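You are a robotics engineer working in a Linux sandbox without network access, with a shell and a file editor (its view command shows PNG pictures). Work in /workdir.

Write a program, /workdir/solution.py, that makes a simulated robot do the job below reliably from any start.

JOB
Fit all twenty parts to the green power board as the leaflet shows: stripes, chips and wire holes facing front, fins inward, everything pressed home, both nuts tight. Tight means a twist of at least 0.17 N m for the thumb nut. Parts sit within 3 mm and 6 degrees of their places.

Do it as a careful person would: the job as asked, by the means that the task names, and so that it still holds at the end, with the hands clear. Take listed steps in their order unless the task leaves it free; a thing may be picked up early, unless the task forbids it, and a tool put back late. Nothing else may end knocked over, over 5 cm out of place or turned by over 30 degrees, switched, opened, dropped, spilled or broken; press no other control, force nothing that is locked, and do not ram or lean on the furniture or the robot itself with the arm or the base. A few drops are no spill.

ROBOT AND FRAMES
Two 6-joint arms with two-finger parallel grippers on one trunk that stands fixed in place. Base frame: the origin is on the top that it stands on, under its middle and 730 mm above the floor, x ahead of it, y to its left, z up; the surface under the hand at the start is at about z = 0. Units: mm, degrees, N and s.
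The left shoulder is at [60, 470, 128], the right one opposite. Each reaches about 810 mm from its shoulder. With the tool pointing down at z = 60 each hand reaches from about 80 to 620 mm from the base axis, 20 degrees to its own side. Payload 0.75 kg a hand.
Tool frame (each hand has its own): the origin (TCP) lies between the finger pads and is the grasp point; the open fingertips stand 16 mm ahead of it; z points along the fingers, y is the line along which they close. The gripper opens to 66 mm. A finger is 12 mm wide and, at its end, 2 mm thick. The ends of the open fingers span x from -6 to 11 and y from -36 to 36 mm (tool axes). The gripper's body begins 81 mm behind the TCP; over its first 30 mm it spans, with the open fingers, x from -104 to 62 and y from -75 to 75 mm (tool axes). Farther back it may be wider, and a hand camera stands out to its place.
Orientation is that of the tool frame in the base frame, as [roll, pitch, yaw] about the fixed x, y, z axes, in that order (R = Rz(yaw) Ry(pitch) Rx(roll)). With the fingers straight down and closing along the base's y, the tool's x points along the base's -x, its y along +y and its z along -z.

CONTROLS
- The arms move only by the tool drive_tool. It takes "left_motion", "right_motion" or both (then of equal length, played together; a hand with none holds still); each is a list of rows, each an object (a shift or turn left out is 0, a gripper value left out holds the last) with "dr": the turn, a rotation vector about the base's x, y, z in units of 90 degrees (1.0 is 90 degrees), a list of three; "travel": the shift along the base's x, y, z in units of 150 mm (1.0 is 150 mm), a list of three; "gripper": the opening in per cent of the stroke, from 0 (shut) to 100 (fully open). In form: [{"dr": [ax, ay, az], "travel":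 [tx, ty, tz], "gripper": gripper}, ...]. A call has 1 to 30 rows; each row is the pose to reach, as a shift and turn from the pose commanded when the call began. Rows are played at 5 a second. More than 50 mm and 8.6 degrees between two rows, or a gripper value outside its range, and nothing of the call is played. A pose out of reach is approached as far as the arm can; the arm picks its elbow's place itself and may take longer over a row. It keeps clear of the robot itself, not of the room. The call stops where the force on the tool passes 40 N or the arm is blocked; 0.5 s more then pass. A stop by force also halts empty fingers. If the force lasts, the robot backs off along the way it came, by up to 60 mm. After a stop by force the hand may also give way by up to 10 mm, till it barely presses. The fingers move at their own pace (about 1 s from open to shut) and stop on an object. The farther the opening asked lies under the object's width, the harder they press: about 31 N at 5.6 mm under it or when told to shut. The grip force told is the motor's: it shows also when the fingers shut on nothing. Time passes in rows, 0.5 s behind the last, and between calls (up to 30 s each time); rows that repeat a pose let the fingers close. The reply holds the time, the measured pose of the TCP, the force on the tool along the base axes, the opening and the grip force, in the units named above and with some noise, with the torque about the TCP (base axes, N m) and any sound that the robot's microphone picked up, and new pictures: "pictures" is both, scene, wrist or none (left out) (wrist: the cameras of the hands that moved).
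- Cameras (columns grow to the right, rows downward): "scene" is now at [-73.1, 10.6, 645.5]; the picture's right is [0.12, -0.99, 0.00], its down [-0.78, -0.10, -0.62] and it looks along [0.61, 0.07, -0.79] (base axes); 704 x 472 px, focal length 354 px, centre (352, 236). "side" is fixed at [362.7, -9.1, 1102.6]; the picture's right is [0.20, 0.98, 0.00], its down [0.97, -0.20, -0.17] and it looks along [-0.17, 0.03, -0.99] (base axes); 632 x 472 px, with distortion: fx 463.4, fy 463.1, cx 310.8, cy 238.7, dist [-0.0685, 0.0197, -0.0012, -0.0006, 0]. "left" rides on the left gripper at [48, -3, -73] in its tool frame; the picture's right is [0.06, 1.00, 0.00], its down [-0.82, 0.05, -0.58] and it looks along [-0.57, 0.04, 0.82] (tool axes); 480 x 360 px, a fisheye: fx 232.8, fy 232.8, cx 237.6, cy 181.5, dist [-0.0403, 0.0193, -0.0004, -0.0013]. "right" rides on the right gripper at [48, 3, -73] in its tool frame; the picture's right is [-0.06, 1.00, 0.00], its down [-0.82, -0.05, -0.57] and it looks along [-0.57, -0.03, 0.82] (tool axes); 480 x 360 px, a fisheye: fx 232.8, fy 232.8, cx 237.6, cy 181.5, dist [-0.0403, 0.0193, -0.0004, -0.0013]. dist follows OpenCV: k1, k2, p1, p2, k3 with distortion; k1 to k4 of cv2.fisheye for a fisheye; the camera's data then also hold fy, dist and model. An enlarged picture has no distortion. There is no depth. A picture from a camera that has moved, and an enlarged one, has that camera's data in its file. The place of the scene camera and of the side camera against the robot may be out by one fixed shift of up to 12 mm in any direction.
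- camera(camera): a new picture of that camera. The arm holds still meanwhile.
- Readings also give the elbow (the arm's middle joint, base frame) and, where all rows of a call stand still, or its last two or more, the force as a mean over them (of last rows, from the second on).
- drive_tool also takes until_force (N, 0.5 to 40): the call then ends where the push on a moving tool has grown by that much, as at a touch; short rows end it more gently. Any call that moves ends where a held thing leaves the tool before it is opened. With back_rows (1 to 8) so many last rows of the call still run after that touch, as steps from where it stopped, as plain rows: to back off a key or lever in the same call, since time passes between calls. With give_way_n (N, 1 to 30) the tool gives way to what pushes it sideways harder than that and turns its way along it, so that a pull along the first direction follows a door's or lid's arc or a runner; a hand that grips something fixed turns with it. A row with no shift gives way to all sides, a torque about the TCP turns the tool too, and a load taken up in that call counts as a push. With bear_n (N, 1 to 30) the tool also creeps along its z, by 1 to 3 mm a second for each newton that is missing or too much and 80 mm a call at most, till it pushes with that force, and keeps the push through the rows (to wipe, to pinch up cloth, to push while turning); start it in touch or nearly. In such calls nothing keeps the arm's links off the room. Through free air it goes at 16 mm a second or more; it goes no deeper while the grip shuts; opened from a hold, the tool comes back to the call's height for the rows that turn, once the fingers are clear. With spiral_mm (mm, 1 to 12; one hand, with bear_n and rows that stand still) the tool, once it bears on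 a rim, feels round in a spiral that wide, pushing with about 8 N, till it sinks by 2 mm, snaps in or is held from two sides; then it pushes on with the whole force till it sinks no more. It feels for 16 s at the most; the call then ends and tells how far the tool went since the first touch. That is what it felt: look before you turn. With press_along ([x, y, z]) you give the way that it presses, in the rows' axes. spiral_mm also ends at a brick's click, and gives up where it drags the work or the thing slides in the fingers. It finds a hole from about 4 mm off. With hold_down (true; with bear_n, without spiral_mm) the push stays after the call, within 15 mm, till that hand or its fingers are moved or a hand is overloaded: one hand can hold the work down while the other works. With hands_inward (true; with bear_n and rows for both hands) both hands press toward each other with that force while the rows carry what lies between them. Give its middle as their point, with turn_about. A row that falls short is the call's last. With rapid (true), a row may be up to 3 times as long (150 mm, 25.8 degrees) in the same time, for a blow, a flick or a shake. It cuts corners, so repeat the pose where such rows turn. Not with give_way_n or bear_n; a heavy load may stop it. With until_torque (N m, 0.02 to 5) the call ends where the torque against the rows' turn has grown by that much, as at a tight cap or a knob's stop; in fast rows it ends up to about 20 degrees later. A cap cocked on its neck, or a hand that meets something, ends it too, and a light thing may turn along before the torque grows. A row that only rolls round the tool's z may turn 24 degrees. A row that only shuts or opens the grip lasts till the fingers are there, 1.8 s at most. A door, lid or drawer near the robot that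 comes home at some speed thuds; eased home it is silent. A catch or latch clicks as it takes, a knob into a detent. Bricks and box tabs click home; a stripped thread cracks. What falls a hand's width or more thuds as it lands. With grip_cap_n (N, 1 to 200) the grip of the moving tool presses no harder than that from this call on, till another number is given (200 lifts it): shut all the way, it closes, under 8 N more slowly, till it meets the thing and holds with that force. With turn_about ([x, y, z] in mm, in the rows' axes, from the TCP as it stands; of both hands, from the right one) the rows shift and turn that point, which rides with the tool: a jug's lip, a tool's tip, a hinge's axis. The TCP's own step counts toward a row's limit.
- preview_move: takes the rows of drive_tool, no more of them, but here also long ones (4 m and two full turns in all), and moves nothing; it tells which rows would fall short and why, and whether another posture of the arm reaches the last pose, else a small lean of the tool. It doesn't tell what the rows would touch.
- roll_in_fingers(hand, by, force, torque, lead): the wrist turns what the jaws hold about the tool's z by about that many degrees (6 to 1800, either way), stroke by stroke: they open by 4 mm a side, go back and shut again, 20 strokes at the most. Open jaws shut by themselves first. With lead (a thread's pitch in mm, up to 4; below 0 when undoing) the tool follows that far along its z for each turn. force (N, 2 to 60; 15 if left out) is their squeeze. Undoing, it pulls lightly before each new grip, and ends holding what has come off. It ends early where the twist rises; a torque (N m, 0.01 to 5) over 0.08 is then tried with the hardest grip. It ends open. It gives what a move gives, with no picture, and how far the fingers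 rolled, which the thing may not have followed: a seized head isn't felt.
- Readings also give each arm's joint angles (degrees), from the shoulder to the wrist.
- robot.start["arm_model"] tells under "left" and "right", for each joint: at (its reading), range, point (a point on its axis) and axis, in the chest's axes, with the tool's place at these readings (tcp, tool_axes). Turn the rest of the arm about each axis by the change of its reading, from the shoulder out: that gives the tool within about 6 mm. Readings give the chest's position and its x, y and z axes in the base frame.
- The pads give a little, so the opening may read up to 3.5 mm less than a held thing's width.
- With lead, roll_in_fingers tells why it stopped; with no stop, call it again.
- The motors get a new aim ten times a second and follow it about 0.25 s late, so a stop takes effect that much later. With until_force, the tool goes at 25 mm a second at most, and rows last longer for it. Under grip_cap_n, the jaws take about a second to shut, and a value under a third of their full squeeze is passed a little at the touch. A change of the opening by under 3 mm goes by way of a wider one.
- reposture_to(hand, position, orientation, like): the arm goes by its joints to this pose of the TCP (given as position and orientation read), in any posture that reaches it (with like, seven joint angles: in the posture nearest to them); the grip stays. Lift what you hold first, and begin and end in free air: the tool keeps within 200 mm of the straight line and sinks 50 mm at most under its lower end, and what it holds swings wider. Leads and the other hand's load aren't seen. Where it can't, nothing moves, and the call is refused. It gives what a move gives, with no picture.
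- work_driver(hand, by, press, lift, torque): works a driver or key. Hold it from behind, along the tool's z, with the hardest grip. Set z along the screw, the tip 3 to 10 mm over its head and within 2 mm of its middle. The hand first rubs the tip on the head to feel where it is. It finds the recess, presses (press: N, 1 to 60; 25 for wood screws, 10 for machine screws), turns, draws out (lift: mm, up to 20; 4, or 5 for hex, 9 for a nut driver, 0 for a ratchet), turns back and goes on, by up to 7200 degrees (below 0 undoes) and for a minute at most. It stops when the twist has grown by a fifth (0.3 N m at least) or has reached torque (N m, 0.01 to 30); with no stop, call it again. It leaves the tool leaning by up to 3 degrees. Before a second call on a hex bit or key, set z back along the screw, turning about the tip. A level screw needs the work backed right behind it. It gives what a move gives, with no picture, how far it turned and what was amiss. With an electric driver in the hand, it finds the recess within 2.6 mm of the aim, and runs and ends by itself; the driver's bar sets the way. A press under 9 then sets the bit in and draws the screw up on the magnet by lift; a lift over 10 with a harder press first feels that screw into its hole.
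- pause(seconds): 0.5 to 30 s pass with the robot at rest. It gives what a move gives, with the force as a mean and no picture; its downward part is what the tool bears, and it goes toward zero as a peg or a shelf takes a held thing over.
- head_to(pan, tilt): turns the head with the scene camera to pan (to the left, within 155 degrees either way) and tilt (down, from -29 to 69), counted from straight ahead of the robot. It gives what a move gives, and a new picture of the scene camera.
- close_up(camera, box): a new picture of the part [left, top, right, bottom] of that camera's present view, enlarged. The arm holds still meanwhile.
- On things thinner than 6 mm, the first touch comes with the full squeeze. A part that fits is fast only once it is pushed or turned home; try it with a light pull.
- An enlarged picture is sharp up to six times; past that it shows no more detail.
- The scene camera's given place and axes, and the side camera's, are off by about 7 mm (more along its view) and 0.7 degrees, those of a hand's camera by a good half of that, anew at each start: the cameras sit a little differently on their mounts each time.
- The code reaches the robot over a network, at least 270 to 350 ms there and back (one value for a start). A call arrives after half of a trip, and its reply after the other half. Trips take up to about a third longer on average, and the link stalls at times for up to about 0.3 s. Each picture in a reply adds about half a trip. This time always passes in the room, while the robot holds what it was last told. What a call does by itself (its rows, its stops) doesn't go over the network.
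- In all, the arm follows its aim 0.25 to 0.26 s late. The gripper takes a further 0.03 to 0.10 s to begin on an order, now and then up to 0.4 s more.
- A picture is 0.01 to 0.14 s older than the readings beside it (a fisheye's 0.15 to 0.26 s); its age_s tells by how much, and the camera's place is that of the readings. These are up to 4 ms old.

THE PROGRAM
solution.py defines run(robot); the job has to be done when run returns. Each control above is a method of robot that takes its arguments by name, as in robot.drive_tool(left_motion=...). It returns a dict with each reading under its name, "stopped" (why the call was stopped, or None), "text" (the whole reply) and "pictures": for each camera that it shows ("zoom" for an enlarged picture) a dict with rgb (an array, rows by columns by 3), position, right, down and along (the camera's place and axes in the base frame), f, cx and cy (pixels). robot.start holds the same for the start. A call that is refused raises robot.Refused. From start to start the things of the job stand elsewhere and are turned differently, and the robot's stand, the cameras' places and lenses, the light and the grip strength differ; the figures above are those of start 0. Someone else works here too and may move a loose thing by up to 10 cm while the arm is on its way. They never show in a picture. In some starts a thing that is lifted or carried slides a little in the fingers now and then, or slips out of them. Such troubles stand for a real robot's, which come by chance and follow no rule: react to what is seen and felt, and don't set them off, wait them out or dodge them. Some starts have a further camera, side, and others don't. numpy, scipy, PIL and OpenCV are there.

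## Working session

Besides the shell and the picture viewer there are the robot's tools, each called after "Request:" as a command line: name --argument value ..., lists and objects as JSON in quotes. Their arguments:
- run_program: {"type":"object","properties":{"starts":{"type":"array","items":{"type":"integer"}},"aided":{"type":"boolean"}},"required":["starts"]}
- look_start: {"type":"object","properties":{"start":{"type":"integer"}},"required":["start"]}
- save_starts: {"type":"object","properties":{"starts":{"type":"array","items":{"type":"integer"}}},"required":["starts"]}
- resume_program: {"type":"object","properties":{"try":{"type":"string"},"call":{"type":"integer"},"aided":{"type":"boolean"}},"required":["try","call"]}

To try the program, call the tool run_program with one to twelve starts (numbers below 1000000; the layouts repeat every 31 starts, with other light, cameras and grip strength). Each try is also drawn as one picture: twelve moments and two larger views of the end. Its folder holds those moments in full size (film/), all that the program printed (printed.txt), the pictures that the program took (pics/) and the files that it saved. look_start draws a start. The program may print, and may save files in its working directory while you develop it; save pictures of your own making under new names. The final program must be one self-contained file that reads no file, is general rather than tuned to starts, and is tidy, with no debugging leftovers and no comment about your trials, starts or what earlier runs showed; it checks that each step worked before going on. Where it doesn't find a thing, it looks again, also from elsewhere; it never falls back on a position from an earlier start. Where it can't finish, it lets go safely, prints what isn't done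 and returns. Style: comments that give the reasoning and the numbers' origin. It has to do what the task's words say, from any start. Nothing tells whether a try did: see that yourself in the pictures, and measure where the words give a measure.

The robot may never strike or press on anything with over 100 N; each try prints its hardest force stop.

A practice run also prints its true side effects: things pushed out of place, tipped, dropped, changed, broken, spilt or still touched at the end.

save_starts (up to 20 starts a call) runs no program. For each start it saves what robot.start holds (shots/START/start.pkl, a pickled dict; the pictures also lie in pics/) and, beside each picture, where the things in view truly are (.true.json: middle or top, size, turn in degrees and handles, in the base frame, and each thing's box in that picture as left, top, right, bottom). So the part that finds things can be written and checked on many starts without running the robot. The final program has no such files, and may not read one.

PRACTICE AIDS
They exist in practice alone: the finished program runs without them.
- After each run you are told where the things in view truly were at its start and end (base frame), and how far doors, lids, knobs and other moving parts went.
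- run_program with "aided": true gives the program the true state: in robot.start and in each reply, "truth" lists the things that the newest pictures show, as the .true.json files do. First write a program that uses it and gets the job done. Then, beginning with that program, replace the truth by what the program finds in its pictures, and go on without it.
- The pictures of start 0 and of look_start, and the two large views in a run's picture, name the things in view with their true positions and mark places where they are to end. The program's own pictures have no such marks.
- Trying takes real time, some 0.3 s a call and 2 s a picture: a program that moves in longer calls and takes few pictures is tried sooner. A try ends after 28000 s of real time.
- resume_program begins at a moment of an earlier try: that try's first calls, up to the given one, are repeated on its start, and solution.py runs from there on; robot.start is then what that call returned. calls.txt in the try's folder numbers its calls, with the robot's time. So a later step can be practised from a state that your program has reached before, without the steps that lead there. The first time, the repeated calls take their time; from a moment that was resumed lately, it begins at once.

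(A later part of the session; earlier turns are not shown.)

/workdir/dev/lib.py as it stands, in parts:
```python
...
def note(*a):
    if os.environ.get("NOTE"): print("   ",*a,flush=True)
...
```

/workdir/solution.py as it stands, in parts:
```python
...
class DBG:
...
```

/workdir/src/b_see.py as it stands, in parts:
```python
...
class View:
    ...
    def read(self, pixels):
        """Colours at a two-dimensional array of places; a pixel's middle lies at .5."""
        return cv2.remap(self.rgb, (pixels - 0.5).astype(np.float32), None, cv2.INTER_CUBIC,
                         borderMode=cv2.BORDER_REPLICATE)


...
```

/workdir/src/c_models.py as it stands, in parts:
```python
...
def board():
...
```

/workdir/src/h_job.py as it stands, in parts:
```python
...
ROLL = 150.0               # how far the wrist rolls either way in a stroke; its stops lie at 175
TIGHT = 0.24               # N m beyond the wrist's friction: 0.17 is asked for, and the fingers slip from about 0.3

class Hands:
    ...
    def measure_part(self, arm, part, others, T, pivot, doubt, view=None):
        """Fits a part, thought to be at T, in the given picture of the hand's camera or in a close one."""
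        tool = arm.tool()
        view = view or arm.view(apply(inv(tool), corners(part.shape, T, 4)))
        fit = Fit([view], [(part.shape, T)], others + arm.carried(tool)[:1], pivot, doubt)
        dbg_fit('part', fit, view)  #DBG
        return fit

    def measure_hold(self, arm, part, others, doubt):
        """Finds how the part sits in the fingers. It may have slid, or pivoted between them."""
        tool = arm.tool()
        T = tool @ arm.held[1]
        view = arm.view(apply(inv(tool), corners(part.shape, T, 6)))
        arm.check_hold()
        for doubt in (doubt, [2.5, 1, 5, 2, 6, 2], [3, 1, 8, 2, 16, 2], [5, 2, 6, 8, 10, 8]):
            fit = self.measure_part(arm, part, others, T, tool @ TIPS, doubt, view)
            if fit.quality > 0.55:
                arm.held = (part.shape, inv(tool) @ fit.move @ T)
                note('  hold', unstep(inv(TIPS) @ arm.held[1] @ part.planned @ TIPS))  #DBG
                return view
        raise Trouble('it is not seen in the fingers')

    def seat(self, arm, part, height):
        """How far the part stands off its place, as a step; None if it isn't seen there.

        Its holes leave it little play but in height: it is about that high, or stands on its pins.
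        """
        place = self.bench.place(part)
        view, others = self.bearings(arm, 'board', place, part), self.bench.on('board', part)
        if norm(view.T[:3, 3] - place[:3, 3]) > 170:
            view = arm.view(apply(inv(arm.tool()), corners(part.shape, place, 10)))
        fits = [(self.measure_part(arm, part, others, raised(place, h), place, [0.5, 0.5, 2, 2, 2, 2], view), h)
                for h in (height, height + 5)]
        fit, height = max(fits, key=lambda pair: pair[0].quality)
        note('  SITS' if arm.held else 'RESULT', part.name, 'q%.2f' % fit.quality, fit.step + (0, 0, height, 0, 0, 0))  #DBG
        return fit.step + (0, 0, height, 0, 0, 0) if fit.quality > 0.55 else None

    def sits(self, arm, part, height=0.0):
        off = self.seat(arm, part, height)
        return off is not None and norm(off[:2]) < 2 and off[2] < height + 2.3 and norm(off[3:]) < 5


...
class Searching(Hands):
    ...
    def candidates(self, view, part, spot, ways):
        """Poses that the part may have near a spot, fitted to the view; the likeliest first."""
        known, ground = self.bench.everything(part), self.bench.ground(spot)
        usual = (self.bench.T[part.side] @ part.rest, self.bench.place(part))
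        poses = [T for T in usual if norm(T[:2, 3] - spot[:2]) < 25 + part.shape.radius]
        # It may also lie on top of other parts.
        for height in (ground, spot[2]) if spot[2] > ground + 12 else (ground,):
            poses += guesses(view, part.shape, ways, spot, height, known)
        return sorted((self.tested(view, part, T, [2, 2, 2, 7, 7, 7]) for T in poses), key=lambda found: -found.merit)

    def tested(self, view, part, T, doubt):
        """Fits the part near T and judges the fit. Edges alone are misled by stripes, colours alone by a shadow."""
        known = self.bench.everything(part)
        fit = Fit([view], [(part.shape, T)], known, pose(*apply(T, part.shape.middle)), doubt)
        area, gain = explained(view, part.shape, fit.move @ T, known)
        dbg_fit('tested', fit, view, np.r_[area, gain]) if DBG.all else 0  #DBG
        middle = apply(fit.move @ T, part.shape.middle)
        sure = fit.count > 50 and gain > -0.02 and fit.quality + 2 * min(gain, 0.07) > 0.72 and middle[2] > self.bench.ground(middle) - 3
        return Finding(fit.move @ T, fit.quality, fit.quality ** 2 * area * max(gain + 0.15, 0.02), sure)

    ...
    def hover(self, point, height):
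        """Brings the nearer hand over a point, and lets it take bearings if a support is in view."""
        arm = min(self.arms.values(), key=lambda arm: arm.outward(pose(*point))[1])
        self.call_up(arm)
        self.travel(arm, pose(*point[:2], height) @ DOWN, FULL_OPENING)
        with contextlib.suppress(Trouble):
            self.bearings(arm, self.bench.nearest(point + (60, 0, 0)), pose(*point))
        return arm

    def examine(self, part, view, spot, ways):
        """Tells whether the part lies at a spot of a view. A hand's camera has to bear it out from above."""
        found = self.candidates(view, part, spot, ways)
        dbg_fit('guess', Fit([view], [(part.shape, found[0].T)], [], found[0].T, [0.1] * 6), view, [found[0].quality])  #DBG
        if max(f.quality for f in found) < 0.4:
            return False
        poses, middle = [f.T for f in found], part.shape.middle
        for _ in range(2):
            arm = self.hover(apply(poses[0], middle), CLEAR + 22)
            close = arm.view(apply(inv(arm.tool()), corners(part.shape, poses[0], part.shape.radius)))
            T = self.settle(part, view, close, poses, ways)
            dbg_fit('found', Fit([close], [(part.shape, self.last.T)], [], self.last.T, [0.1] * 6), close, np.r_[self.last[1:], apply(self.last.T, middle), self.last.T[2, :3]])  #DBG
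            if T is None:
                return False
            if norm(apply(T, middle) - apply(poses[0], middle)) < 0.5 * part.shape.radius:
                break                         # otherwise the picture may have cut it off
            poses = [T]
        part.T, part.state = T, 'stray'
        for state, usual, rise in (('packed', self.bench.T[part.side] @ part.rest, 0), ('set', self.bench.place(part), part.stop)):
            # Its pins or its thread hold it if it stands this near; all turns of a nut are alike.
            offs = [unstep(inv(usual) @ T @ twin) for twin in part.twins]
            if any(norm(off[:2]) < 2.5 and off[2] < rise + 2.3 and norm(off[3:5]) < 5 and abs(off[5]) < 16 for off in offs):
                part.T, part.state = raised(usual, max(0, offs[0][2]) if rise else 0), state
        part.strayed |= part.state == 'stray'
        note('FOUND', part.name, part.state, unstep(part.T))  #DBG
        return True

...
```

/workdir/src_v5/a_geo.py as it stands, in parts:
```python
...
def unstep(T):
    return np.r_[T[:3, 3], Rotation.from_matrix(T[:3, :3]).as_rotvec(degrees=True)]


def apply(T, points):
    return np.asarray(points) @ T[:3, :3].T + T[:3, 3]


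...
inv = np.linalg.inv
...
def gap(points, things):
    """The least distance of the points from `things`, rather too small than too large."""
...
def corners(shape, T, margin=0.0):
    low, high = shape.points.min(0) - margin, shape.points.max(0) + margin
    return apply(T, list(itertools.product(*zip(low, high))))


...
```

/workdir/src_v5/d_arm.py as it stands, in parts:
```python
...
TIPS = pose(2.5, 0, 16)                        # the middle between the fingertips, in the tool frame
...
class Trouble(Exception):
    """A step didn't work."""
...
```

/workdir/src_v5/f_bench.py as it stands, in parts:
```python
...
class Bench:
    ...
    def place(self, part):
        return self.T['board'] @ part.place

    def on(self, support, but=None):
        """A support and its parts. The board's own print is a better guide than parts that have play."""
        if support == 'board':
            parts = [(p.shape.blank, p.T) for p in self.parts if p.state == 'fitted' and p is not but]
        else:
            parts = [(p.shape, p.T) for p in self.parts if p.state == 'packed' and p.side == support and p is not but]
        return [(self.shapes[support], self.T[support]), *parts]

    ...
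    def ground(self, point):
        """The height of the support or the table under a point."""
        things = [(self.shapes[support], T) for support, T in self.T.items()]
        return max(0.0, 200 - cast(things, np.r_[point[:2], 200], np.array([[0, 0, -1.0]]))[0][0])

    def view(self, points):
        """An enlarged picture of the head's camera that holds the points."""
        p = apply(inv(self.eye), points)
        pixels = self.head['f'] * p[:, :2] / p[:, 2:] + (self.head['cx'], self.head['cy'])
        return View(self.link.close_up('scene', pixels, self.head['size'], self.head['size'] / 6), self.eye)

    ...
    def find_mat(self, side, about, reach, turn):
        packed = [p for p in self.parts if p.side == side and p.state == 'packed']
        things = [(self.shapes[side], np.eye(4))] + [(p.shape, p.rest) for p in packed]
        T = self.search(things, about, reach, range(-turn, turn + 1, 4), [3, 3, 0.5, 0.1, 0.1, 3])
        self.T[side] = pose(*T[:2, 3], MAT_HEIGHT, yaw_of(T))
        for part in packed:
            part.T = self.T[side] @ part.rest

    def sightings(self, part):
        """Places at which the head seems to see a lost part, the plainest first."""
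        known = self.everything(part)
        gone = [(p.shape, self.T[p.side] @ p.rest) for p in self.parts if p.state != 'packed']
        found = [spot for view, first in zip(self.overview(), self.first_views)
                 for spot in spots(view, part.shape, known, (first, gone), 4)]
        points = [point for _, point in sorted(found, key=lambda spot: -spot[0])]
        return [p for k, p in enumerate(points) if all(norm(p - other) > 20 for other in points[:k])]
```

```bash
cd /workdir; python - <<'E'
s=open('src/h_job.py').read()
def rep(a,b):
    global s
    assert s.count(a)==1,a
    s=s.replace(a,b)
rep("""        middle = apply(fit.move @ T, part.shape.middle)
        sure = fit.count > 50 and gain > -0.02 and fit.quality + 2 * min(gain, 0.07) > 0.72 and middle[2] > self.bench.ground(middle) - 3
""","""        sunk = -gap(apply(fit.move @ T, part.shape.points), known)          # no deeper than its pins are long
        sure = fit.count > 50 and gain > -0.02 and fit.quality + 2 * min(gain, 0.07) > 0.72 and sunk < 8
""")
rep("""        for doubt in (doubt, [2.5, 1, 5, 2, 6, 2], [3, 1, 8, 2, 16, 2], [5, 2, 6, 8, 10, 8]):
            fit = self.measure_part(arm, part, others, T, tool @ TIPS, doubt, view)
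            if fit.quality > 0.55:
                arm.held = (part.shape, inv(tool) @ fit.move @ T)
                note('  hold', unstep(inv(TIPS) @ arm.held[1] @ part.planned @ TIPS))  #DBG
                return view
        raise Trouble('it is not seen in the fingers')
""","""        best = None
        for doubt in (doubt, [2.5, 1, 5, 2, 6, 2], [3, 1, 8, 2, 16, 2], [5, 2, 6, 8, 10, 8]):
            fit = self.measure_part(arm, part, others, T, tool @ TIPS, doubt, view)
            if not best or fit.quality > best.quality + 0.06:          # more freedom alone gains a little
                best = fit
            if best.quality > 0.7:
                break
        if best.quality < 0.52:
            raise Trouble('it is not seen in the fingers')
        arm.held = (part.shape, inv(tool) @ best.move @ T)
        note('  hold', unstep(inv(TIPS) @ arm.held[1] @ part.planned @ TIPS))  #DBG
        return view
""")
rep("""        fit, height = max(fits, key=lambda pair: pair[0].quality)
""","""        fit, height = fits[int(fits[1][0].quality > fits[0][0].quality + 0.1)]
""")
rep("off[2] < height + 2.3 and","off[2] < height + SEATED and")
rep("off[2] < rise + 2.3 and","off[2] < rise + SEATED and")
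rep("""TIGHT = 0.24 ""","""SEATED = 3.2               # a part that is home is seen at most this high; on its pins it stands 6 mm higher
TIGHT = 0.24 """)
rep("""            with contextlib.suppress(Trouble):
                bench.find_mat(side, bench.T[side], 50, 20)
        spots_seen = bench.sightings(part)[:5]
""","""            for reach, turn in ((50, 20), (125, 48)):          # a mat is a loose thing too
                with contextlib.suppress(Trouble):
                    bench.find_mat(side, bench.T[side], reach, turn)
                    break
        spots_seen = [apply(T, part.shape.middle) for T in bench.usual(part)
                      if self.tested(bench.view(corners(part.shape, T, 20)), part, T, [1, 1, 2, 2, 2, 2]).sure]
        spots_seen += bench.sightings(part)[:5]
""")
rep("""        usual = (self.bench.T[part.side] @ part.rest, self.bench.place(part))
        poses = [T for T in usual if""","""        poses = [T for T in self.bench.usual(part) if""")
rep("""        for state, usual, rise in (('packed', self.bench.T[part.side] @ part.rest, 0), ('set', self.bench.place(part), part.stop)):""",
"""        for state, usual, rise in zip(('packed', 'set'), self.bench.usual(part), (0, part.stop)):""")
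open('src/h_job.py','w').write(s)
s=open('src/f_bench.py').read()
rep("""    def on(self, support""","""    def usual(self, part):
        \"\"\"A part's poses in its mat and on the board.\"\"\"
        return self.T[part.side] @ part.rest, self.place(part)

    def on(self, support""")
rep("gone = [(p.shape, self.T[p.side] @ p.rest) for p","gone = [(p.shape, self.usual(p)[0]) for p")
open('src/f_bench.py','w').write(s)
E
cat exp/drop.py; cat src/g_plan.py; grep -h "twist" runs/036_*/log.txt | awk '{print $4}' | sort -n | tail -3; for r in runs/036_*; do grep -B3 "nut at .* True" $r/log.txt | grep -c "nut at" | tr '\n' ' '; done
```

```text
PLAN = {0: [(6, .45)], 1: [(7, 0)], 2: [(10, .4)], 3: [(0, .5)], 4: [(2, .3)], 5: [(4, .5)], 6: [(8, .5)], 7: [(15, .5)], 8: [(19, .4)], 9: [(1, 0)], 10: [(5, .6)], 11: [(12, .4)]}
TRIES = 3


def run(robot):
    import traceback
    job = Job(robot); job.prepare(); DBG.views = True
    for k, share in PLAN[start_id(robot)]:
        part = job.bench.parts[k]
        try:
            arm = job.fetch(part)
            job.rise(arm)
            T = arm.tool(); way = np.r_[job.bench.place(part)[:2, 3] - T[:2, 3], 0]
            if share: arm.move(pose(*share * way) @ T)
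            arm.held = None
            arm.move(pose(*(share * way + 70 * way / norm(way))) @ T, opening=66)
        except Trouble as e:
            note('TROUBLE before', e)
        part.state = 'lost'; note('DROPPED', part.name)
        job.free_hands(); dbg_state(f'dropped{k}', job)
        for attempt in range(TRIES):
            try:
                if k in (12, 13):
                    job.free_hands(); job.locate(part); arm = job.fetch(part)
                    job.travel(arm, job.over_place(arm, part, part.travel + 24)); job.sight_place(arm, part, [1.5, 0.8, 3, 1.5, 3, 1.5])
                else:
                    job.attempt(part)
                print('DONE', DBG.n, part.name); note('DONE', part.name)
                break
            except Trouble as e:
                note('TROUBLE', part.name, e); print('TROUBLE', DBG.n, part.name, e); part.state = 'lost'
            except Exception:
                print(traceback.format_exc()[-600:]); return
    try: job.free_hands()
    except Trouble as e: print(e)
# ------------------------------------------------------------------------------------------------
# Choosing grips. A route is a list of grips: the first picks the part up and the last fits it.
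# Usually they are one. A part that lies on its side is turned upright by handing it over.
# Costs are weighed so that a millimetre of missing room counts 2 and ten degrees of lean count 1.
# ------------------------------------------------------------------------------------------------

CLEAR = 108.0              # height at which things cross the table; the highest part ends at 90
MEETING = (200, 0, 220)    # where the hands meet: over the bare table in front of the board
LEANS = (0, 8, -8, 15, -15, 22, -22, 30, -30, 38, -38, 45, -45)

# `pose` is the tool's in the part's frame; `twin` is the turn of the part that the grip takes for upright.
Grip = collections.namedtuple('Grip', 'cost arm pose width opening twin', defaults=[np.eye(4)])


def cheapest(grips):
    return sorted((grip for grip in grips if grip.cost < np.inf), key=lambda grip: grip.cost)


def opened(width, play=14):
    return round(min(width + play, FULL_OPENING))


def embraces(part, grip, width):
    """Whether the fingertips are the first of the hand to meet the part."""
    return gap(apply(grip, hand_skin(round(width + 2))), [(part.shape, np.eye(4))]) > 0


def strain(arm, tool, opening, things):
    """The cost of having the hand at a pose among the things."""
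    q = arm.aim(tool)
    if q is None or arm.aim(raised(tool, 25)) is None or abs(q[5]) > 168 or abs(q[3]) > 110:
        return np.inf
    points = apply(tool, hand_skin(opening))
    room, body = gap(points, things), points[hand_skin(opening)[:, 2] < -60, 2].min()
    # A straight elbow or wrist makes the hand hard to steer; a low body may meet what has no model.
    return np.inf if room <= 0 else (2 * max(0, 5 - room) + 0.2 * max(0, 50 - q[2]) + 0.3 * max(0, 30 - q[4])
                                     + 0.02 * max(0, abs(q[5]) - 90) + 0.2 * max(0, 55 - body))


def fitting_grips(part, arms, bench):
    grips = []
    for (rank, (width, frame)), half in itertools.product(enumerate(part.pinches), (0, 180)):
        # A nut has to turn about the wrist's axis. Other parts are tipped a little by a leaning hand's push.
        for lean in (0,) if part.stop else LEANS:
            grip = grip_at(frame @ pose(yaw=half), lean)
            for arm in arms if embraces(part, grip, width) else ():
                cost = strain(arm, bench.place(part) @ grip, opened(width, 8), bench.on('board', part))
                grips.append(Grip(cost + 1.5 * rank + 0.07 * abs(lean), arm, grip, width, opened(width)))
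    # A packed part is kept the way round that it came, if that can be done.
    extra = [0] + [8 * (part.state == 'packed')] * len(part.twins)
    return cheapest(g._replace(cost=g.cost + cost, pose=twin @ g.pose, twin=twin)
                    for g in cheapest(grips) for twin, cost in zip(part.twins, extra))


def holding_grips(part, arms):
    """Grips from all sides. Where there is room the tips go past the middle, which holds round things better."""
    grips = []
    for (width, frame), half, lean in itertools.product(part.holds, (0, 180), range(0, 360, 15)):
        for depth, cost in ((2, 0), (0, 1), (-4, 4)):
            grip = grip_at(frame @ pose(yaw=half), lean) @ pose(z=depth)
            if embraces(part, grip, width):
                cost += 0.08 * norm(frame[:3, 3] - part.shape.middle)
                grips += [Grip(cost, arm, grip, width, opened(width)) for arm in arms]
    return grips


def as_pick(grip, part, things):
    """The grip, with the cost of picking the part up with it added."""
    tool = part.T @ grip.pose
    tilt, askew = slant(tool[:3, 2], (0, 0, -1)), abs(90 - slant(tool[:3, 1], (0, 0, 1)))
    if tilt > 50:
        return grip._replace(cost=np.inf)
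    cost, opening = min((strain(grip.arm, tool, opened(grip.width, play), things) + extra, opened(grip.width, play))
                        for play, extra in ((14, 0), (8, 3)))
    repeats = sum(norm(T[:3, 3] - tool[:3, 3]) < 12 and angle_between(T, tool) < 20 for T in part.tried)
    return grip._replace(cost=grip.cost + cost + 0.03 * tilt + 0.05 * askew + 3 * repeats, opening=opening)


def crowding(a, b):
    """The cost of two hands' holding a part together, while either of them opens."""
    room = 30.0
    for one, other in ((a, b), (b, a)):
        shut = round(other.width)
        room = min(room, gap(apply(one.pose, hand_skin(one.opening)), [(hand(shut), other.pose)]),
                   gap(apply(other.pose, hand_skin(shut)), [(hand(one.opening), one.pose)]))
        if room < 3:
            return np.inf
    return max(0, 9 - room)


def partner(grip, others):
    """The best grip of the other hand to hold the part together with this one, with the cost of that added."""
    angles = np.degrees(np.arccos(np.clip([g.pose[:3, 2] @ grip.pose[:3, 2] for g in others], -1, 1)))
    facing = cheapest(g._replace(cost=g.cost + 0.04 * (180 - angle))
                      for g, angle in zip(others, angles) if angle > 84 and g.arm is not grip.arm)
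    tried = (g._replace(cost=g.cost + crowding(grip, g)) for g in facing[:40])
    return next(iter(cheapest(itertools.islice((g for g in tried if g.cost < np.inf), 3))), None)


def routes(part, arms, bench):
    """The routes for a part, the cheapest first. One that ends with None only takes it to the bare table."""
    things, ends = bench.everything(part), fitting_grips(part, arms, bench)
    direct = cheapest(as_pick(grip, part, things) for grip in ends)
    yield from ([grip] for grip in direct if grip.cost < 12)
    starts = cheapest(as_pick(grip, part, things) for grip in holding_grips(part, arms))
    others = [(grip.cost, [grip]) for grip in direct if grip.cost >= 12]
    for arm in arms:
        own = [start for start in starts if start.arm is arm][:60]
        others += [(start.cost + end.cost + 4, [start, end]) for start in own if (end := partner(start, ends))]
        others += [(start.cost + (25 if norm(part.T[:2, 3] - bench.bare()) > 90 else 50), [start, None]) for start in own[:10]]
    yield from (route for _, route in sorted(others, key=lambda other: other[0])[:60])


def meeting(part, hands):
    """A pose of the part at which two hands, given as (arm, tool's pose in the part's frame), both reach it well."""
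    across = sum(arm.sense * grip[:3, 2] for arm, grip in hands)
    level = step(np.r_[0, 0, 0, Rotation.align_vectors([[0, 1, 0]], [across])[0].as_rotvec(degrees=True)])
    best, least = None, np.inf
    for spin, yaw in itertools.product(range(0, 360, 15), (0, -20, 20)):
        T, cost = pose(*MEETING, yaw, spin) @ level @ pose(*-part.shape.middle), 0.0
        for (arm, grip), back in itertools.product(hands, (0, 80)):
            tool = T @ grip @ pose(z=-back)
            q = arm.aim(tool)
            if q is None or max(abs(q[3]), abs(q[5])) > 160 or apply(tool, hand_skin(40))[:, 2].min() < CLEAR:
                cost = np.inf
                break
            cost += 0.02 * abs(q[3]) + 0.01 * abs(q[5]) + 0.3 * max(0, 35 - q[4]) + 0.3 * max(0, q[4] - 110)
        if cost < least:
            best, least = T, cost
    return best
0.40
0.44
0.45
2 3 2 2 3 2 2 2 2 2 2 0 
```

```bash
cd /workdir; python - <<'E'
s=open('exp/drop.py').read()
s=s[s.index('TRIES'):].replace('k in (12, 13)','k in (11, 12, 13)').replace('TRIES = 3','TRIES = 4')
open('exp/drop.py','w').write("PLAN = {31: [(0, .5), (9, .3)], 32: [(8, .4), (6, .2)], 33: [(4, .5), (10, .5)], 34: [(11, .4), (7, .6)], 35: [(18, .4), (9, .7)], 36: [(12, .3), (3, .6)], 37: [(5, .3), (15, .7)], 38: [(19, .7), (10, 0)], 39: [(1, .7), (8, 0)], 40: [(6, .75), (0, 0)], 41: [(14, .3), (7, .3)], 42: [(9, .1), (4, .8)]}\n"+s)
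E
cp -r src src_v6; python build.py exp/drop.py
```

```text
(no output)
```

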